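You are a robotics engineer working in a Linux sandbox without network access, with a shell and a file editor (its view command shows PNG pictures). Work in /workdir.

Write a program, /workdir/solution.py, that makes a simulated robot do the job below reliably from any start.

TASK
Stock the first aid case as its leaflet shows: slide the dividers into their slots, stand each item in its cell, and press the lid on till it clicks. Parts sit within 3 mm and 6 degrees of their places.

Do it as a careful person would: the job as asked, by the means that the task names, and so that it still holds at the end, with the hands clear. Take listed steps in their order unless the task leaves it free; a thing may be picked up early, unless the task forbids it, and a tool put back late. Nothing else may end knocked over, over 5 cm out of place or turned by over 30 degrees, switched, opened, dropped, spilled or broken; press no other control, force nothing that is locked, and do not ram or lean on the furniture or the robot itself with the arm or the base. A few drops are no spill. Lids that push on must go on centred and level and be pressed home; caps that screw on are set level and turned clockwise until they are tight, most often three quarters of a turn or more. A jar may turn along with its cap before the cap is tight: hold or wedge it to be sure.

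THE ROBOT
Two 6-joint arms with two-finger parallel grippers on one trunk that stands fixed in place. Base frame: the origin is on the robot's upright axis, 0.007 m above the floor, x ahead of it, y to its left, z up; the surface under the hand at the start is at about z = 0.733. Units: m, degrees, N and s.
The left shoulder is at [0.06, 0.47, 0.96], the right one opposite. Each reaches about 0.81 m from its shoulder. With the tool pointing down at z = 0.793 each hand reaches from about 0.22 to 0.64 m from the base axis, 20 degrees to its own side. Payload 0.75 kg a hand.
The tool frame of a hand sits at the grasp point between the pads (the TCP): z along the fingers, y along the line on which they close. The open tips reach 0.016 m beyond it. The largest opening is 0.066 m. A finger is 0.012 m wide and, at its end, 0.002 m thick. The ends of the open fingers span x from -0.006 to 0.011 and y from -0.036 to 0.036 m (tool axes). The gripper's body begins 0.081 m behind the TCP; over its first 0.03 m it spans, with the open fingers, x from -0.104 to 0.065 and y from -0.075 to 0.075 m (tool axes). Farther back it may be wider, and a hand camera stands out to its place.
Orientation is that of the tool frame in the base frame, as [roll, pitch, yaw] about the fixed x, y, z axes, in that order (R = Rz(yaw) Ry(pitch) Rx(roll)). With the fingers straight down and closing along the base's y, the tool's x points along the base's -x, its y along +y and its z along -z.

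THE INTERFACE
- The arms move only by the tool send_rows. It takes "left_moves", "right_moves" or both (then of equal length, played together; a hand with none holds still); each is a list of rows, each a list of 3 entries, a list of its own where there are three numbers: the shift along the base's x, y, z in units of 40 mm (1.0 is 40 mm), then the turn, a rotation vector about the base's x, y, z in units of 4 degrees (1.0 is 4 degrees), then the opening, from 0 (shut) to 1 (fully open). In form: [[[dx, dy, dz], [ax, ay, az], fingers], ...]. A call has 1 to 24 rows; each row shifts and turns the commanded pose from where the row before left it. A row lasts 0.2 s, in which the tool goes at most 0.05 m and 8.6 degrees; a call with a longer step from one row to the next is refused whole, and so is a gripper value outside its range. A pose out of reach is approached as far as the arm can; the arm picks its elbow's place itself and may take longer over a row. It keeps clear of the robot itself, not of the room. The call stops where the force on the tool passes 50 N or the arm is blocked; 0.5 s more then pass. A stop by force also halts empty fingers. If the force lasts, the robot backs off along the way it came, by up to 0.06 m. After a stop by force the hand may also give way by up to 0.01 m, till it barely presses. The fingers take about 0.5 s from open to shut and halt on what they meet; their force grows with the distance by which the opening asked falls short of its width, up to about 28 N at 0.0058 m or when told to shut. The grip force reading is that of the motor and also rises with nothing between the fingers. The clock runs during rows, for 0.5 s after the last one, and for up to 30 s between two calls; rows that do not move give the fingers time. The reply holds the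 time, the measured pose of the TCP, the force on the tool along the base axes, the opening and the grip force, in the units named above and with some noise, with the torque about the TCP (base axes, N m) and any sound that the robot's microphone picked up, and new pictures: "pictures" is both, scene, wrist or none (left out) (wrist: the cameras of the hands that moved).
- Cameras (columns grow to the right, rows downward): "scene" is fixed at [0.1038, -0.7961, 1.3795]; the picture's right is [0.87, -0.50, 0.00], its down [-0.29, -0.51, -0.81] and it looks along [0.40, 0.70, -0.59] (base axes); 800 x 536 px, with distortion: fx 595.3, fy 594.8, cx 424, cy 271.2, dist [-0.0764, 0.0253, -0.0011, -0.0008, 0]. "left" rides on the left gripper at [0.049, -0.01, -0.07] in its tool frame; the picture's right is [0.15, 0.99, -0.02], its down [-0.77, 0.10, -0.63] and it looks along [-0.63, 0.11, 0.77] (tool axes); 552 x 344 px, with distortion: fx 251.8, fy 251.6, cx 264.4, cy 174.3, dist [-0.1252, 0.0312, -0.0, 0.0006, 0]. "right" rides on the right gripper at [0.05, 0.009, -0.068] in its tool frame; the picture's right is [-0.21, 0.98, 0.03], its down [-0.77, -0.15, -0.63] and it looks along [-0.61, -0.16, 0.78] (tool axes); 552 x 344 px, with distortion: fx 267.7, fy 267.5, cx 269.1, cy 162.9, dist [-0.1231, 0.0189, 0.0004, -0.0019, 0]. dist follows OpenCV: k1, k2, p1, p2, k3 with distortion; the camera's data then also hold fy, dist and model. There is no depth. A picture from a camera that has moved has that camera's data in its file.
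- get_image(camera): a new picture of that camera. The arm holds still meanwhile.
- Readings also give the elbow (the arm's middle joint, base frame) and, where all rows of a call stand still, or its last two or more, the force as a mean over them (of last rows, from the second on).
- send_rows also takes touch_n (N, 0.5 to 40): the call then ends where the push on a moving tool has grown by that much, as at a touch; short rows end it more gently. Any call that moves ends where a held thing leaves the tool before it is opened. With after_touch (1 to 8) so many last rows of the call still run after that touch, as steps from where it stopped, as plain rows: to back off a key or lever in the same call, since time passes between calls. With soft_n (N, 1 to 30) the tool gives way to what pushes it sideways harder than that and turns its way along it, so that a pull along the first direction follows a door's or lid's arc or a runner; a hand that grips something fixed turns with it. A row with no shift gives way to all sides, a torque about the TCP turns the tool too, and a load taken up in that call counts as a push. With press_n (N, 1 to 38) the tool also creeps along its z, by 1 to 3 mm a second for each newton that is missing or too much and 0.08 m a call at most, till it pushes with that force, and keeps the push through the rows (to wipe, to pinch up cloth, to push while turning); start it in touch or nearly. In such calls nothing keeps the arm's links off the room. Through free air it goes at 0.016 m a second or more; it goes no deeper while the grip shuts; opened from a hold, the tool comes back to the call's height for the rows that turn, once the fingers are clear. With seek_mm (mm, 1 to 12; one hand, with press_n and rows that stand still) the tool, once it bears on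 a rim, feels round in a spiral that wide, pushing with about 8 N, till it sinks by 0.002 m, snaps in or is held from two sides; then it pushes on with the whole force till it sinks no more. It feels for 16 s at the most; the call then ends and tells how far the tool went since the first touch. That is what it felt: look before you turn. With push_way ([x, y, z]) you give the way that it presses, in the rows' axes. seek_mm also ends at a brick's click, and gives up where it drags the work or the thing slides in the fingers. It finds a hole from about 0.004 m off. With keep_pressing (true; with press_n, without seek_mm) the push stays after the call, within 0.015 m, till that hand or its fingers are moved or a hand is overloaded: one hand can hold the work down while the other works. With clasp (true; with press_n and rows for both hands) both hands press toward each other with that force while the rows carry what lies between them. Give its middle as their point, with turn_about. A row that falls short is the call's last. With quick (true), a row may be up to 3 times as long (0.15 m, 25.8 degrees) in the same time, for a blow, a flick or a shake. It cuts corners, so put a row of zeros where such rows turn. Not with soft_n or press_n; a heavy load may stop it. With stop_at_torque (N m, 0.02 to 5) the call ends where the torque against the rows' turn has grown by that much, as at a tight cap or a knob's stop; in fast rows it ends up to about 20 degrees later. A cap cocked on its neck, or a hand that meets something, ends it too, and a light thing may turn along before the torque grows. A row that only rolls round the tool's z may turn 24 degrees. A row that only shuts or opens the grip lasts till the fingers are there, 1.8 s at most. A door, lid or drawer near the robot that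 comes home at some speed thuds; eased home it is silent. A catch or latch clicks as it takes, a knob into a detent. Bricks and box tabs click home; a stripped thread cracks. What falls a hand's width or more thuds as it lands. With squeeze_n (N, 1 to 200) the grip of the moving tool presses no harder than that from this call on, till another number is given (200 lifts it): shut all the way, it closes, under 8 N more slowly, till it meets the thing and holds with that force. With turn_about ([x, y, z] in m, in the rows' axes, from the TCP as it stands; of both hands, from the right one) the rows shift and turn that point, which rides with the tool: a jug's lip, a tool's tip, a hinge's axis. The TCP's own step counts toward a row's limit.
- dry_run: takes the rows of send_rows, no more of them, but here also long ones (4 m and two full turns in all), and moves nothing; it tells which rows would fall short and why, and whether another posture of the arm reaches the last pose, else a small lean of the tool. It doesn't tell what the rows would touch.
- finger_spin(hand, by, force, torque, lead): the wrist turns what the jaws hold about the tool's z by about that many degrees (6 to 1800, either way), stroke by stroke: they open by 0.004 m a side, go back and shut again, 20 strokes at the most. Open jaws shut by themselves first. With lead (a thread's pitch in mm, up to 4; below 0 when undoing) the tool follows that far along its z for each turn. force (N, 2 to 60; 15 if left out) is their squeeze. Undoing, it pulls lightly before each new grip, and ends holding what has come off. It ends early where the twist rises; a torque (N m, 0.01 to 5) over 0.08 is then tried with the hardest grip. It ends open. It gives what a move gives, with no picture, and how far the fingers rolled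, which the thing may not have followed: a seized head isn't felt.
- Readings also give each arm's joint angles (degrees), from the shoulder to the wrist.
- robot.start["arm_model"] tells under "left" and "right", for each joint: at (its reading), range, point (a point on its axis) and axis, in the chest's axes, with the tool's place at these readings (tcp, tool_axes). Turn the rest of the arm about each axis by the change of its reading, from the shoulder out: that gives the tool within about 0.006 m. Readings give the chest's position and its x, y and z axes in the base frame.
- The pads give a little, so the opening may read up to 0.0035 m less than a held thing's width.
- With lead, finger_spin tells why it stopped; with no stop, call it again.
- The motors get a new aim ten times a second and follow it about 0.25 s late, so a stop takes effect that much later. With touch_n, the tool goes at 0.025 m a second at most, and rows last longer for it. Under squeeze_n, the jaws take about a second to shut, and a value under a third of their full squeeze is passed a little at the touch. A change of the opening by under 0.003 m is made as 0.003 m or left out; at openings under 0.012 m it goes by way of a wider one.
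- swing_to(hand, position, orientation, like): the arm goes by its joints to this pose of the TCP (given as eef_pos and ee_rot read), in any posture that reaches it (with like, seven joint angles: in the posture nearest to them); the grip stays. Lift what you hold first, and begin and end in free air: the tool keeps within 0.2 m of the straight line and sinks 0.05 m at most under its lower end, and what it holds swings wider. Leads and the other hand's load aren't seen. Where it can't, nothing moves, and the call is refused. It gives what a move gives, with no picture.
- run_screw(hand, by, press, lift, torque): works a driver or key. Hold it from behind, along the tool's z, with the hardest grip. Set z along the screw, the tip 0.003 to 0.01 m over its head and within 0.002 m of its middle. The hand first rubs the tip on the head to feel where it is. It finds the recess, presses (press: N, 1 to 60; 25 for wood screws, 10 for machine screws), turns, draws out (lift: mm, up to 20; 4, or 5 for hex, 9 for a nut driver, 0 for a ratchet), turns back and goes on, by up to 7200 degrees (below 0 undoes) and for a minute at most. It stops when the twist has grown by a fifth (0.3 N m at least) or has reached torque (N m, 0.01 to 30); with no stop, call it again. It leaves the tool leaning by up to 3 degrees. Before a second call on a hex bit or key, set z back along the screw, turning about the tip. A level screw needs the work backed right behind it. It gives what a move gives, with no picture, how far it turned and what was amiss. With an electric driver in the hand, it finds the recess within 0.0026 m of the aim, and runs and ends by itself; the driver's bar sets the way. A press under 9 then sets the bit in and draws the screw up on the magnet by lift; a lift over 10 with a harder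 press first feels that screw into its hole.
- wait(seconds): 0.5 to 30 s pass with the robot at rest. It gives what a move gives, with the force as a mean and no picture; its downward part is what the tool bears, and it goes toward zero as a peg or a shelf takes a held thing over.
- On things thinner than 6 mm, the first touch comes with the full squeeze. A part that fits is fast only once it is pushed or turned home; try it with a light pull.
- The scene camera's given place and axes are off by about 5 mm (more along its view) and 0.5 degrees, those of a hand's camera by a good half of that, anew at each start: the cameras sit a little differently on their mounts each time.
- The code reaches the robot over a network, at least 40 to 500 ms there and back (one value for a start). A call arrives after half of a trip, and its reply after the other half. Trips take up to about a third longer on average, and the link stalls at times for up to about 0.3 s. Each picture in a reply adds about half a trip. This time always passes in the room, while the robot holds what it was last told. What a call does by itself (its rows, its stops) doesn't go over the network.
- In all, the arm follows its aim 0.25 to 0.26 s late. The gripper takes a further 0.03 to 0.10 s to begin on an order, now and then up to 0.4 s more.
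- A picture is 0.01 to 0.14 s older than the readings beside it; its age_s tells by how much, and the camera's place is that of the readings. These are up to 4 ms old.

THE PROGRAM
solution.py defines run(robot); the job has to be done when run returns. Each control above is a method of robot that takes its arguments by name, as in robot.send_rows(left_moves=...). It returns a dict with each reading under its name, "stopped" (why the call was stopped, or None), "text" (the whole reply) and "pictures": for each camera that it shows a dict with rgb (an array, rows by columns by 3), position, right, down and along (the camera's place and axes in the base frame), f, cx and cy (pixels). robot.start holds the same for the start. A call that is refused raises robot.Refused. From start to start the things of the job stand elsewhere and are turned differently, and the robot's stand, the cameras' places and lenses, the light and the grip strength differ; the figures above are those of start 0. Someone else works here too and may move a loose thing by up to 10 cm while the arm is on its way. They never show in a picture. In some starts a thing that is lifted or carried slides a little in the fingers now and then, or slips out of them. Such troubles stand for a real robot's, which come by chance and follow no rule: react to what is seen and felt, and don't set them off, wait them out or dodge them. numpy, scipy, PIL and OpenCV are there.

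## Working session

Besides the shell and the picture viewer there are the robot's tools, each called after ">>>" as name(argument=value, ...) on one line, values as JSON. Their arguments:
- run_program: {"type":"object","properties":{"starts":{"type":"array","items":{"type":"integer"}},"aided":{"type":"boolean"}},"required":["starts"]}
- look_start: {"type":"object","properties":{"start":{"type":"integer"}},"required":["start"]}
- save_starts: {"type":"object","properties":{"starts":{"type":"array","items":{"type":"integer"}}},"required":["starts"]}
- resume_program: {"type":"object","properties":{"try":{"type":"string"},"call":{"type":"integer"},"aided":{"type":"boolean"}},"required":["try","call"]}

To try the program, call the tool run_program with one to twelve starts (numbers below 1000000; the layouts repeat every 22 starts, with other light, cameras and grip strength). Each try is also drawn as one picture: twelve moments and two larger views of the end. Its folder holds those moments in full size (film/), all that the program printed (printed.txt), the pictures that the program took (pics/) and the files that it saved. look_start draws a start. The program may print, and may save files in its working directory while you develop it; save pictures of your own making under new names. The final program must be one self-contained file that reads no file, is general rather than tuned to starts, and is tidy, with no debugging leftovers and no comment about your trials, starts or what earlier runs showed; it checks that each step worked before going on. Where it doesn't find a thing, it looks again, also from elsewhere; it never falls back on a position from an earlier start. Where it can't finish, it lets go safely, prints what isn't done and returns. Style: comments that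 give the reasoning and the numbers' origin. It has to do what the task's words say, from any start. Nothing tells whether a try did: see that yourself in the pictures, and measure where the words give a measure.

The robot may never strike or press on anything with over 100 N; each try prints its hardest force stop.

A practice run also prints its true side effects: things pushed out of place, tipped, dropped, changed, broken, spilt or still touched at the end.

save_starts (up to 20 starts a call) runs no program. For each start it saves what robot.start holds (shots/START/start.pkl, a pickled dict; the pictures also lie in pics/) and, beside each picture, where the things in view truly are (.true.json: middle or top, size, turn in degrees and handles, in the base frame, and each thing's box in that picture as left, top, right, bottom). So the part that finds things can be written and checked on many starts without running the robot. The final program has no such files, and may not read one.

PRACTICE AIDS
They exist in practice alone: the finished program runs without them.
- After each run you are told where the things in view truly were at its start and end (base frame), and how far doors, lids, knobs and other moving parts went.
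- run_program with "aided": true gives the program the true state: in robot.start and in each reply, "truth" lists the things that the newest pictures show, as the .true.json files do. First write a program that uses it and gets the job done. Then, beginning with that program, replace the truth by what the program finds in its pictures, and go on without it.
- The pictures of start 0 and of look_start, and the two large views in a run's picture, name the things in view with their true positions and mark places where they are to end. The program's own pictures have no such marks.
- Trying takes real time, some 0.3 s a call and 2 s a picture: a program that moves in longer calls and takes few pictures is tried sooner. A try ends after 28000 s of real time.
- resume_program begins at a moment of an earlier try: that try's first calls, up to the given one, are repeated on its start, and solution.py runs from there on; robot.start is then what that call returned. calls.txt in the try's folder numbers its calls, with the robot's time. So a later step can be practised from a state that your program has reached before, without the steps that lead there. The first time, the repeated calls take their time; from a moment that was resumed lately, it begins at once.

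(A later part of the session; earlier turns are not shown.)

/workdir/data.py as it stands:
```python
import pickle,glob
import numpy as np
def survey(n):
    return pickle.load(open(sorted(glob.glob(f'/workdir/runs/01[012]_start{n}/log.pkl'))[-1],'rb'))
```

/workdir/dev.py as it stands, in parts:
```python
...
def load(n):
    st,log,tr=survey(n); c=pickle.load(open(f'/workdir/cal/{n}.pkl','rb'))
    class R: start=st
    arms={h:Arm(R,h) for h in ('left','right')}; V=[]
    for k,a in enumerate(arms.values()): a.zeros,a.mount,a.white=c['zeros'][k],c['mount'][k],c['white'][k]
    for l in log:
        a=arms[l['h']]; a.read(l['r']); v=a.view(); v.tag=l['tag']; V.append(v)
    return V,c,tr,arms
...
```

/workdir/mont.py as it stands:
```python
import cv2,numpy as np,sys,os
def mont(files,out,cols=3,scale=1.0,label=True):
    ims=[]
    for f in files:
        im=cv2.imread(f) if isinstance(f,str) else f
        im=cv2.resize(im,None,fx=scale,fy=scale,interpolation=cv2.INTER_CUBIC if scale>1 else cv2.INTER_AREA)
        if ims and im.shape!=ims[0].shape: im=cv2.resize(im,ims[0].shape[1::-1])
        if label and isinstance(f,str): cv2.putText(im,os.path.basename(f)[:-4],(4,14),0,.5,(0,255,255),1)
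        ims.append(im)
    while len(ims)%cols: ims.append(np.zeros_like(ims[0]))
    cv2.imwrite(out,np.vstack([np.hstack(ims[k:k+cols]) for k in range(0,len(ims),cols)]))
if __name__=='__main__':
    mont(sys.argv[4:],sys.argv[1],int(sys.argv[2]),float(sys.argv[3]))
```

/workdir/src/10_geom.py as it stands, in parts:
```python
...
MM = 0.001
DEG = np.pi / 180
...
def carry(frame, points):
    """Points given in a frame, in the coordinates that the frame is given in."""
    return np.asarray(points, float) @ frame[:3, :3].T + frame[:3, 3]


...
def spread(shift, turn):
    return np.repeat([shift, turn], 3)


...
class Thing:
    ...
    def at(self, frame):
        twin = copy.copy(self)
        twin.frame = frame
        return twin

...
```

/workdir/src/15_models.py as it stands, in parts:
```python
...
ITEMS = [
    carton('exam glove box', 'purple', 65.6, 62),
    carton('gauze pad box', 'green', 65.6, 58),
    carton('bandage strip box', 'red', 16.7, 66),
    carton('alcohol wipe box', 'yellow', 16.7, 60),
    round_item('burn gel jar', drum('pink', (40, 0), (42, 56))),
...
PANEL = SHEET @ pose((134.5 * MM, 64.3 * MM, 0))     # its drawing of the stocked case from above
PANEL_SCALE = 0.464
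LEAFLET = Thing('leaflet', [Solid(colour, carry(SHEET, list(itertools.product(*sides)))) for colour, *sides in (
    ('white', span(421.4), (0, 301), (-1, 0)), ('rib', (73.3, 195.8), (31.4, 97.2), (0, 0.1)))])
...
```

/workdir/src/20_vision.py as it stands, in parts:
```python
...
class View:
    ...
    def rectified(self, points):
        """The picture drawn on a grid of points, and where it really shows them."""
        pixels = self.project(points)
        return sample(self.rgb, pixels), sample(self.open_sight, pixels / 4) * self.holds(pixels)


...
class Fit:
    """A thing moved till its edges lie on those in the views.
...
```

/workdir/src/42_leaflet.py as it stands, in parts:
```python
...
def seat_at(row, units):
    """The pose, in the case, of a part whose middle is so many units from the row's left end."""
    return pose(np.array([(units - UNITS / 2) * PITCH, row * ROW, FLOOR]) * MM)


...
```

```bash
cd /workdir && sed -n '/CHECKPOINT/,$p' runs/015_start0/log.txt; grep -v surprise runs/015_start13/log.txt | tail -18; python3 mont.py v/a.png 2 1 $(ls runs/015_start0/d*before* runs/015_start0/d*held*) $(ls runs/015_start0/pics/*.png | tail -2) $(ls runs/015_start13/d*leaf* | tail -1)
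```

```text
 26 CHECKPOINT 18 cpu 43
 26 slide left (488.6 10.5 730.4 y-85.7 t0.0) (392.6 -13.5 730.4 y-37.7 t0.0) grip [-36.8  -0.   34.4] cost 1.2
 27    fit case (488.7 10.7 731.0 y-85.7 t0.2) s0.78 c1.00 n405
 27    surprise 1.4
 29    gap 0.0198
 33    fit case (395.4 -11.5 731.6 y-41.5 t0.4) s0.78 c1.00 n539
 33    surprise 1.7
 33    now (395.7 -11.5 730.8 y-41.5 t0.0)
 33 take divider right (322.6 -208.6 737.3 y-82.3 t0.0) cost 0.7 tip [ 0.  0. 30.] axis [  0.   17.4 -98.5]
 35    fit before (322.7 -210.5 735.4 y-81.5 t1.2) s0.52 c0.73 n228
 35    shift [ 0.2 -2.  -1.9 -1.1 -0.2  0.8]
 36       settle [ 0.1 -0.8 -0.4] [-0.1  0.  -0.3]
 37       settle [-0.4 -0.5 -1. ] [-0.  -0.  -0.2]
 38    gap 2.2 27.7
 40    fit held (385.5 45.5 787.2 y-44.8 t5.8) s0.51 c0.83 n133
 40    in hand [ 3.2 -0.1 -0.7 -0.3 -3.5 -2.9] sd [0.5 0.5 0.4 0.6 0.6 0.3]
 40    fit case (396.2 -12.2 728.3 y-41.7 t0.5) s0.79 c0.99 n353
 40    surprise 5.2
 41    fit held (381.3 48.5 776.1 y-42.0 t9.4) s0.54 c0.81 n132
 41    in hand [ 0.1 -0.1  0.2 -0.   0.  -0.3] sd [0.4 0.4 0.4 0.5 0.5 0.3]
 41    fit case (395.9 -11.5 730.4 y-41.7 t0.3) s0.81 c1.00 n350
 41    surprise 1.6
 42       settle [-1.5  0.3 -1.4] [-0.1  0.2  0.3]
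 43       settle [-1.2 -0.6 -1.6] [-0.1  0.3  0.1]
 44       settle [ 0.5 -0.5 -1.1] [-0.2 -0.1 -0.1]
 45    half [ 1.3  0.9  7.3  0.6 -0.6  0.1]
 46    down [ 7.7  8.2 27.5  2.4 -1.7 -0.2]
 49    fit case (398.8 -4.7 729.7 y-43.0 t0.7) s0.49 c0.99 n249
  7    fit case (506.2 254.4 726.5 y-64.2 t0.4) s0.79 c0.99 n460
  8    fit case (504.5 254.5 730.9 y-64.1 t0.7) s0.85 c1.00 n598
  9    fit case (507.6 256.0 733.3 y-64.4 t0.5) s0.81 c1.00 n500
 11    fit case (488.2 221.4 736.1 y-72.5 t4.1) s0.84 c0.99 n401
 12    fit case (509.5 237.9 732.6 y-66.1 t2.0) s0.82 c0.99 n479
 13    fit case (496.2 232.7 729.7 y-67.3 t0.3) s0.82 c0.99 n436
 14    fit case (493.0 234.1 732.1 y-67.7 t0.4) s0.79 c0.99 n543
 15    fit case (493.7 232.4 732.8 y-67.7 t0.2) s0.87 c0.99 n393
 16    fit case (492.9 232.6 732.8 y-67.7 t0.1) s0.88 c1.00 n437
 18    fit leaflet (631.2 239.0 735.8 y-80.4 t0.0) s0.84 c0.91 n1182
 19    fit panel (632.3 240.0 736.9 y-80.7 t0.1) s0.87 c0.92 n184
 19 leaflet misfit 0.213
 20    fit panel (631.0 238.7 736.1 y-80.7 t0.2) s0.92 c0.89 n233
 20 leaflet misfit 0.295
 22    fit panel (630.9 239.4 735.1 y-80.3 t0.4) s0.89 c0.87 n155
 22 leaflet misfit nan
 23    fit panel (632.1 238.3 734.6 y-80.4 t0.3) s0.92 c0.88 n160
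 23 leaflet misfit nan
```

View /workdir/v/a.png

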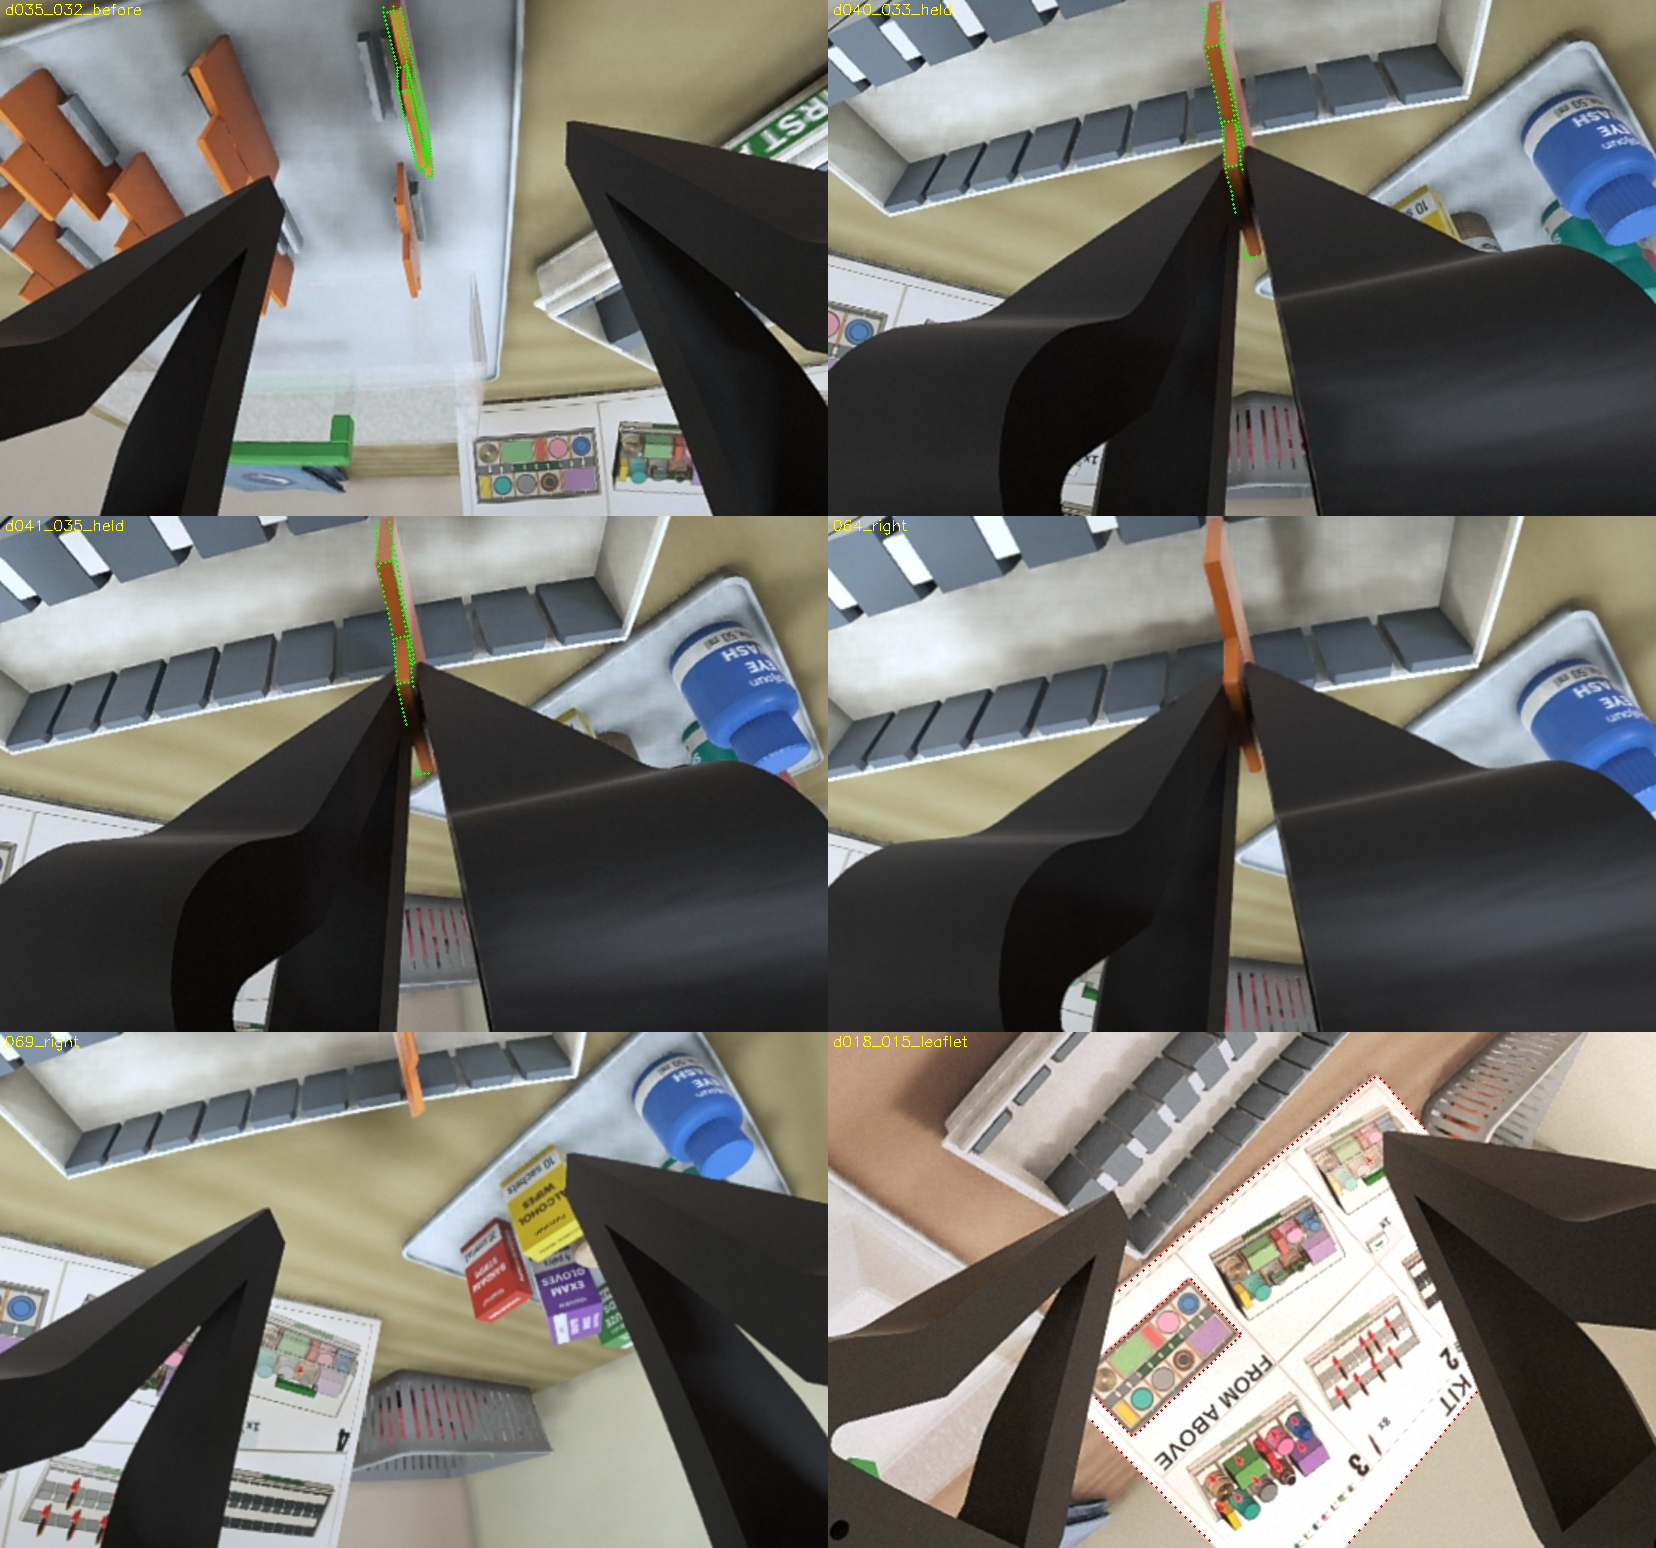

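```bash
cd /workdir && export OMP_NUM_THREADS=1 OPENBLAS_NUM_THREADS=1 && cat > /tmp/a.py <<'E'
import sys; sys.path.insert(0,'/workdir')
from dev import *
L=pickle.load(open('cal/leaflets.pkl','rb'))
cells=dict(purple=(1,1.5),green=(-1,6.5),red=(-1,4.5),yellow=(1,9.5),pink=(-1,3),grey=(1,6),beige=(-1,9),teal=(1,8),blue=(-1,1),brown=(1,4))
C={k:[] for k in cells}
for n in range(4,23):
    V,c,tr,arms=load(n)
    for view in V:
        if view.tag not in('leaflet','case'): continue
        f=Fit(LEAFLET.at(L[n]),[view],(),np.diag(spread(3*MM,.5*DEG)),(6,3,2)); leaflet=f.thing
        def shade(xs, ys):
            points = np.stack(np.meshgrid(xs, ys, 0.0), -1)[:, :, 0] * PANEL_SCALE
            rgb, shown = view.rectified(carry(leaflet.frame @ PANEL, points))
            return rgb.mean((0,1)) if shown.min() > 0.9 else np.full(3, np.nan)
        m=shade(np.linspace(-.12,.12,60),np.linspace(-.06,.06,30))
        if np.isnan(m[0]): continue
        for it in ITEMS:
            s=seat_at(*cells[it.colour]); st=np.linspace(-.31,.31,9); C[it.colour].append(shade(s[0,3]+st*it.size[0],s[1,3]+st*it.size[1])/m)
print({k:tuple(np.mean(x,0).astype(float).round(2).tolist()) for k,x in C.items()}); X=np.array(list(C.values())); print(X.std(1)); print(((X-X.mean(1,keepdims=True))**2).sum((0,2)))
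E
python3 /tmp/a.py 2>&1 | tail -16
```

```text
{'purple': (1.14, 0.99, 1.31), 'green': (0.92, 1.2, 0.96), 'red': (1.26, 0.76, 0.69), 'yellow': (1.33, 1.25, 0.7), 'pink': (1.36, 1.05, 1.21), 'grey': (0.99, 1.0, 1.04), 'beige': (0.94, 0.88, 0.78), 'teal': (0.61, 1.09, 1.14), 'blue': (0.62, 0.82, 1.14), 'brown': (0.77, 0.7, 0.67)}
[[0.02 0.02 0.04]
 [0.02 0.02 0.03]
 [0.05 0.03 0.06]
 [0.05 0.04 0.09]
 [0.04 0.01 0.03]
 [0.01 0.01 0.01]
 [0.01 0.01 0.02]
 [0.04 0.03 0.06]
 [0.02 0.02 0.05]
 [0.02 0.01 0.02]]
[0.05 0.04 0.01 0.01 0.01 0.11 0.01 0.   0.02 0.01 0.03 0.03 0.02 0.02 0.02 0.04 0.04 0.05 0.09 0.09 0.04 0.03 0.04 0.03 0.02 0.06 0.03 0.05 0.01 0.04 0.04 0.02 0.08 0.01 0.   0.01 0.05 0.03 0.02
 0.08 0.04 0.03 0.02 0.01 0.04 0.05 0.03]
```

```bash
cd /workdir && ls && wc -l src/*.py tail_dev.py dev.py && cat build.sh && cat src/10_geom.py src/15_models.py
```

```text
__pycache__
ana6.py
ana7.py
ana8.py
ana9.py
build.sh
cal
cal0.pkl
cal10.pkl
cal16.pkl
cam.py
data.py
dev.py
dev_view.py
e5
exp2.py
exp_cal.py
exp_survey.py
fing.py
fingers.pkl
fitcase.py
fitfinger.py
kin.py
mont.py
mounts.pkl
old_chain.py
pics
plot.py
runs
shots
solution.py
src
start0
t_case.py
t_fing.py
t_items.py
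t_leaf.py
t_leaf2.py
t_map.py
t_plan.py
t_shape.py
t_shape2.py
t_station.py
t_tray.py
tail_dev.py
tr.py
v
  215 src/10_geom.py
  126 src/15_models.py
  273 src/20_vision.py
  211 src/30_arm.py
   69 src/40_case.py
   42 src/42_leaflet.py
  126 src/45_plan.py
  197 src/50_bench.py
  207 src/60_job.py
   86 tail_dev.py
   51 dev.py
 1603 total
#!/bin/sh
# build.sh dev | final
cd /workdir
if [ "$1" = final ]; then cat src/*.py | grep -v '#DEV$' > solution.py; else cat src/*.py tail_dev.py $2 > solution.py; fi
python3 -m py_compile solution.py && wc -l solution.py
import collections
import copy
import functools
import itertools

import cv2
import numpy as np
from scipy import linalg, ndimage, optimize
from scipy.spatial import ConvexHull
from scipy.spatial.transform import Rotation

MM = 0.001
DEG = np.pi / 180
UP = np.array([0.0, 0.0, 1.0])
OPEN = 66 * MM


# ----------------------------------------------------------------------------
# Poses (4 x 4 matrices) and solids
# ----------------------------------------------------------------------------

def pose(place=(0, 0, 0), turn=(0, 0, 0)):
    """The pose with this origin and this rotation (a rotation vector or a matrix)."""
    out = np.eye(4)
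    turn = np.asarray(turn, float)
    out[:3, :3] = turn if turn.ndim == 2 else cv2.Rodrigues(turn)[0]
    out[:3, 3] = place
    return out


def upright(x, y, z, yaw=0.0):
    return pose((x, y, z), (0, 0, yaw))


def inverse(frame):
    return pose(-frame[:3, :3].T @ frame[:3, 3], frame[:3, :3].T)


def carry(frame, points):
    """Points given in a frame, in the coordinates that the frame is given in."""
    return np.asarray(points, float) @ frame[:3, :3].T + frame[:3, 3]


def yaw_of(frame):
    return np.arctan2(frame[1, 0] - frame[0, 1], frame[0, 0] + frame[1, 1])


def tilt_of(frame):
    return np.arccos(np.clip(frame[2, 2], -1, 1))


def wrap(angle, period=2 * np.pi):
    return (angle + period / 2) % period - period / 2


def nudged(frame, step):
    """The frame shifted by step[:3] and turned about its own origin by step[3:]."""
    return pose(frame[:3, 3] + step[:3], pose(turn=step[3:])[:3, :3] @ frame[:3, :3])


def step_to(origin, goal):
    """The step for which nudged(origin, step) is the goal."""
    turn = Rotation.from_matrix(goal[:3, :3] @ origin[:3, :3].T).as_rotvec()
    return np.r_[goal[:3, 3] - origin[:3, 3], turn]


def raised(frame, by):
    return pose((0, 0, by)) @ frame


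def unit(vectors):
    return vectors / np.maximum(np.linalg.norm(vectors, axis=-1, keepdims=True), 1e-12)


def spread(shift, turn):
    return np.repeat([shift, turn], 3)


class Estimate:
    """Unknown numbers and how well they are known (a Kalman filter)."""

    def __init__(self, mean, deviations):
        self.mean, self.covariance = np.array(mean, float), np.diag(np.square(deviations))

    def loosen(self, part, deviations):
        self.covariance[part, part] += np.diag(np.square(deviations))

    def surprise(self, terms, miss, noise):
        """By how many standard deviations a measurement misses what was expected."""
        return np.sqrt(miss @ np.linalg.solve(terms @ self.covariance @ terms.T + noise, miss))

    def update(self, terms, miss, noise):
        gain = np.linalg.solve(terms @ self.covariance @ terms.T + noise, terms @ self.covariance).T
        self.mean += gain @ miss
        kept = np.eye(len(self.mean)) - gain @ terms
        self.covariance = kept @ self.covariance @ kept.T + gain @ noise @ gain.T


class Solid:
    """A convex piece of one colour: the hull of the corners (given in mm)."""

    def __init__(self, colour, corners):
        self.colour = colour
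        self.corners = np.asarray(corners, float) * MM
        self.middle = (self.corners.min(0) + self.corners.max(0)) / 2
        self.radius = np.linalg.norm(self.corners - self.middle, axis=1).max()
        hull = ConvexHull(self.corners)
        self.planes = np.unique(hull.equations.round(7), axis=0)
        ends, faces = [], []
        for i, (triangle, neighbours) in enumerate(zip(hull.simplices, hull.neighbors)):
            for k, j in enumerate(neighbours):
                if i < j and hull.equations[i, :3] @ hull.equations[j, :3] < 0.9999:
                    ends.append(self.corners[np.delete(triangle, k)])
                    faces.append(hull.equations[[i, j]])
        self.edge_ends, self.edge_faces = np.array(ends), np.array(faces)

    def depth(self, eye, rays):
        """How far each unit ray goes till it meets the solid (inf where it misses)."""
        out = np.full(len(rays), np.inf)
        to_middle = self.middle - eye
        near = np.flatnonzero(to_middle @ to_middle - (rays @ to_middle) ** 2 < self.radius ** 2)
        if len(near):
            slope = rays[near] @ self.planes[:, :3].T + 1e-12
            reach = -(self.planes[:, :3] @ eye + self.planes[:, 3]) / slope
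            enter = np.where(slope < 0, reach, 0).max(1)
            leave = np.where(slope > 0, reach, np.inf).min(1)
            out[near] = np.where(enter < leave, enter, np.inf)
        return out

    def distance(self, points):
        """A lower bound of each point's distance from the solid; below zero inside it."""
        return (points @ self.planes[:, :3].T + self.planes[:, 3]).max(1)


@functools.lru_cache(maxsize=None)
def skin_of(solids, spacing):
    """Points on the solids' surfaces, about so far apart."""
    points = [solid.corners for solid in solids]
    for solid in solids:
        for triangle in solid.corners[ConvexHull(solid.corners).simplices]:
            steps = int(3 * np.ptp(triangle, axis=0).max() / spacing) + 1
            a, b = np.triu_indices(steps + 1)
            points.append(np.c_[a, b - a, steps - b] @ triangle / steps)
    points = np.concatenate(points)
    return points[np.unique(np.round(points / spacing), axis=0, return_index=True)[1]]


def block(colour, xs, ys, zs):
    return Solid(colour, list(itertools.product(xs, ys, zs)))


def drum(colour, *rings):
    """A round solid about z through the rings (diameter, height)."""
    angles = np.arange(32) * np.pi / 16
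    return Solid(colour, [(d / 2 * np.cos(a), d / 2 * np.sin(a), z) for d, z in rings for a in angles])


def span(size):
    return -size / 2, size / 2


class Thing:
    """Solids that move as one, and where they are believed to be."""

    def __init__(self, name, solids, frame=None):
        self.name, self.solids, self.frame = name, tuple(solids), frame
        self.corners = np.concatenate([solid.corners for solid in solids])
        self.edge_ends = np.concatenate([solid.edge_ends for solid in solids])
        self.edge_faces = np.concatenate([solid.edge_faces for solid in solids])
        self.size = np.ptp(self.corners, axis=0)
        self.colour = solids[0].colour
        self.sign = self        # the shape by which it is spotted from above

    def at(self, frame):
        twin = copy.copy(self)
        twin.frame = frame
        return twin

    @property
    def place(self):
        return self.frame[:3, 3]

    @property
    def middle(self):
        return carry(self.frame, self.corners.min(0) + self.size / 2)

    @property
    def inner_points(self):
        """Points spread through the parts that have the thing's main colour."""
        points = self.corners.min(0) + self.size * np.random.default_rng(0).random((1500, 3))
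        inside = [solid.distance(points) < 0 for solid in self.solids if solid.colour == self.colour]
        return carry(self.frame, points[np.any(inside, 0)])

    def outline(self, eye):
        """The ends of the edges that can show from the eye: silhouettes and creases."""
        normals = self.edge_faces[..., :3]
        facing = normals @ carry(inverse(self.frame), eye) + self.edge_faces[..., 3] > 0
        sharp = np.sum(normals[:, 0] * normals[:, 1], 1) < 0.6
        return carry(self.frame, self.edge_ends[(facing[:, 0] != facing[:, 1]) | (facing[:, 0] & sharp)])

    def distance(self, points):
        local = carry(inverse(self.frame), points)
        return np.min([solid.distance(local) for solid in self.solids], axis=0)


def cast(things, eye, rays):
    """How far each ray goes till it meets one of the things, and the colour there ('' for none)."""
    depths, colours = np.full(len(rays), np.inf), np.full(len(rays), '', 'U8')
    for thing in things:
        local_eye, local_rays = carry(inverse(thing.frame), eye), rays @ thing.frame[:3, :3]
        for solid in thing.solids:
            depth = solid.depth(local_eye, local_rays)
            nearer = depth < depths
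            depths[nearer], colours[nearer] = depth[nearer], solid.colour
    return depths, colours


# ----------------------------------------------------------------------------
# The hand and the kit. Sizes are in mm, as measured on them with the hands' cameras.
# Each part's origin is in the middle of its foot.
# ----------------------------------------------------------------------------

DOWN = np.diag([-1.0, 1.0, -1.0])       # fingers down, the hand's camera toward the robot
TIP = np.array([3.5, 0, 16]) * MM       # the middle of the fingers' ends, in the tool's frame
# The gripper's rail, motor and spare bracket, each with some 4 mm added for safety.
HAND = (block('hidden', span(76), span(158), (-115, -77)), block('hidden', span(68), span(76), (-230, -115)),
        block('hidden', (-108, -34), span(52), (-144, -86)))
CAMERA = (block('hidden', span(28), span(26), (-24, 2)),)      # in its own frame


def hand_pose(place, heading, lean=0.0, sideways=0.0):
    """The tool pointing down, its tip swung by `lean` toward `heading`; it closes across that."""
    turn = pose(turn=(0, 0, heading)) @ pose(turn=(sideways, 0, 0)) @ pose(turn=(0, -lean, 0))
    return pose(place, turn[:3, :3] @ DOWN)


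@functools.lru_cache(maxsize=None)
def make_fingers(gap):
    """In the tool's frame. The fingers are wedges, and only their tips close on each other."""
    wedge = [(x, y, 16) for x in (-1.3, 8.4) for y in (0, 2.2)]
    wedge += [(x, y, -40) for x in (-21.1, 19.9) for y in (5.4, 25.8)]
    root = [(x, y, -40) for x in (-21.1, 21) for y in (5.4, 26)]
    root += [(x, y, z) for x in (-27, 29) for y in (6, 29) for z in (-47, -81)]
    return Thing('fingers', [Solid(colour, [(x, side * (gap / 2 + y), z) for x, y, z in corners])
                             for side in (-1, 1) for colour, corners in (('finger', wedge), ('hidden', root))])


class Part(Thing):
    """A thing to be handled, with all poses of the tool (`grips`, in its frame) that can hold it.

    A hold is the place for the fingers' ends, the hand's heading (degrees), the width there, and
    how much less it is liked than the best. The hand may lean in each, also `sideways`.
    `turns` are the rotations that leave the part looking the same; `squeeze` is in newtons.
    """

    def __init__(self, name, solids, holds, sideways=(0,), turns=2, squeeze=200):
        super().__init__(name, solids)
        self.turns = np.array([upright(0, 0, 0, 2 * np.pi * k / turns) for k in range(turns)])
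        self.squeeze = squeeze
        ways = np.array([(*place, *rest, lean, side) for place, *rest in holds
                         for lean in range(-140, 141, 5) for side in sideways])
        self.grips = np.array([hand_pose(way[:3] * MM, *way[[3, 6, 7]] * DEG) for way in ways]) @ pose(-TIP)
        self.widths, self.drawbacks = ways[:, 4] * MM, ways[:, 5]
        self.plain = (ways[:, 5] == 0) & np.isin(ways[:, 6], (0, 15, 25, 35, 40, 45, 50)) & (ways[:, 7] % 10 == 0)


PITCH, UNITS = 25, 10           # each row of the case is ten units long, with slots between them
ROW = 35.1                      # from the spine's middle to a row's
FLOOR, RIM = 6, 36              # heights in the case
FAR, NEAR = 1, -1               # the rows; the near one lies along the wall with the label


def make_case():
    """x runs to the right and y away from the label; grey ribs with chamfers form the slots."""
    length, width = 249.6, 128.2    # inside
    solids = [block('white', span(length), span(width), (2.6, FLOOR))]
    holds = [((side * 128.3, y, 21), 90, 7, 1.5) for side in (-1, 1) for y in (-45, -25, 25)]       # end walls
    for k in range(UNITS):
        left, right = (k - UNITS / 2) * PITCH + np.array([1.85, PITCH - 1.85])
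        profile = [(x, z) for x in (left, right) for z in (FLOOR, RIM - 3)]
        profile += [(left + 1.6, RIM), (right - 1.6, RIM)]
        for ys in (span(20), (width / 2 - 4.4, width / 2), (-width / 2, 4.4 - width / 2)):
            solids.append(Solid('rib', [(x, y, z) for y in ys for x, z in profile]))
        if k:
            solids.append(block('white', (left - 5.3, left + 1.6), span(12.2), (FLOOR, RIM)))
        holds.append((((left + right) / 2, 0, 18), 0, 20, abs(k - 4.5) / 4))                    # spine
    for side in (-1, 1):
        for out, zs in ((np.array([0, 2.5]), (2.6, RIM)), (np.array([2.5, 7]), (26.6, 27.2))):  # wall, flange
            solids.append(block('white', span(length + 2 * out[1]), side * (width / 2 + out), zs))
            solids.append(block('white', side * (length / 2 + out), span(width + 2 * out[0]), zs))
    return Part('case', solids, holds)


def carton(name, colour, length, height):
    """Held above the case's rim and its own middle, and gently; a thin one also by its faces."""
    holds = [((0, 0, 37), 0, 43.6, 0), ((0, 0, height - 12), 0, 43.6, 0.4)]
    holds += [((0, 0, 49), 90, length, 0.6)] * (length < 20)
    return Part(name, [block(colour, span(length), span(43.6), (0, height))], holds, (-15, -7, 0, 7, 15), squeeze=10)


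def round_item(name, *solids):
    width = np.ptp(solids[0].corners[:, 0]) / MM
    return Part(name, solids, [((0, 0, 37), 0, width, 0), ((0, 0, 43), 0, width, 0.4)], turns=24, squeeze=12)


CASE = make_case()
DIVIDER = Part('divider', [block('orange', span(2.8), span(56.7), (0, 29)),
                           block('orange', span(2.8), span(25.6), (29, 44))],
               [((0, 0, 30), 90, 2.8, 0), ((0, 0, 36), 90, 2.8, 0.4)])
ITEMS = [
    carton('exam glove box', 'purple', 65.6, 62),
    carton('gauze pad box', 'green', 65.6, 58),
    carton('bandage strip box', 'red', 16.7, 66),
    carton('alcohol wipe box', 'yellow', 16.7, 60),
    round_item('burn gel jar', drum('pink', (40, 0), (42, 56))),
    round_item('cotton ball jar', drum('grey', (40, 0), (42, 56))),
    round_item('elastic bandage', drum('beige', (41, 0), (42, 55))),
    round_item('cold spray can', drum('teal', (38.7, 0), (38, 71))),
    round_item('eye wash bottle', drum('blue', (39, 0), (39, 47), (37, 49)), drum('blue', (25.5, 49), (25.5, 68))),
    round_item('iodine bottle', drum('brown', (38, 0), (38, 48), (33, 52)), drum('black', (23.7, 52), (23.7, 70))),
]
LID = Part('lid', [block('green', span(99), span(15), (75.5, 85))]
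           + [block('green', (side * 38.7, side * 49.5), span(15), (58.3, 75.5)) for side in (-1, 1)]
           + [block('clear', span(262.4), span(140), (0, 58.3))], [((0, 0, 70), 0, 15, 0)], range(-30, 31, 10))
LID.sign = Thing('lid', LID.solids[:3])
TRAYS = {'left': Thing('item tray', [block('white', span(284), span(254), (6, 8))]),
         'right': Thing('divider tray', [block('white', span(290), span(328), (6, 8))])}

SHEET = pose(turn=(60 * DEG, 0, 0))     # the leaflet leans back; y runs up the sheet
PANEL = SHEET @ pose((134.5 * MM, 64.3 * MM, 0))     # its drawing of the stocked case from above
PANEL_SCALE = 0.464
LEAFLET = Thing('leaflet', [Solid(colour, carry(SHEET, list(itertools.product(*sides)))) for colour, *sides in (
    ('white', span(421.4), (0, 301), (-1, 0)), ('rib', (73.3, 195.8), (31.4, 97.2), (0, 0.1)))])
LEAFLET.sign = Thing('leaflet', [block('white', span(421), (0, 24), (0, 6))])
# Till they have been seen, things may stand anywhere round the case, and the leaflet behind it.
UNSEEN = Thing('unseen', [block('hidden', span(1400), span(700), (0, 95)),
                          Solid('hidden', [(x, y, z) for x in span(560) for y, z in ((100, 0), (250, 270), (400, 0))])])
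# The items' colours in print, as shares of the paper's red, green and blue.
INKS = {'purple': (.77, .64, .79), 'green': (.62, .78, .58), 'red': (.86, .49, .42), 'yellow': (.91, .81, .41),
        'pink': (.94, .69, .74), 'grey': (.67, .66, .63), 'beige': (.63, .57, .46), 'teal': (.41, .72, .69),
        'blue': (.41, .54, .70), 'brown': (.52, .46, .40)}
```

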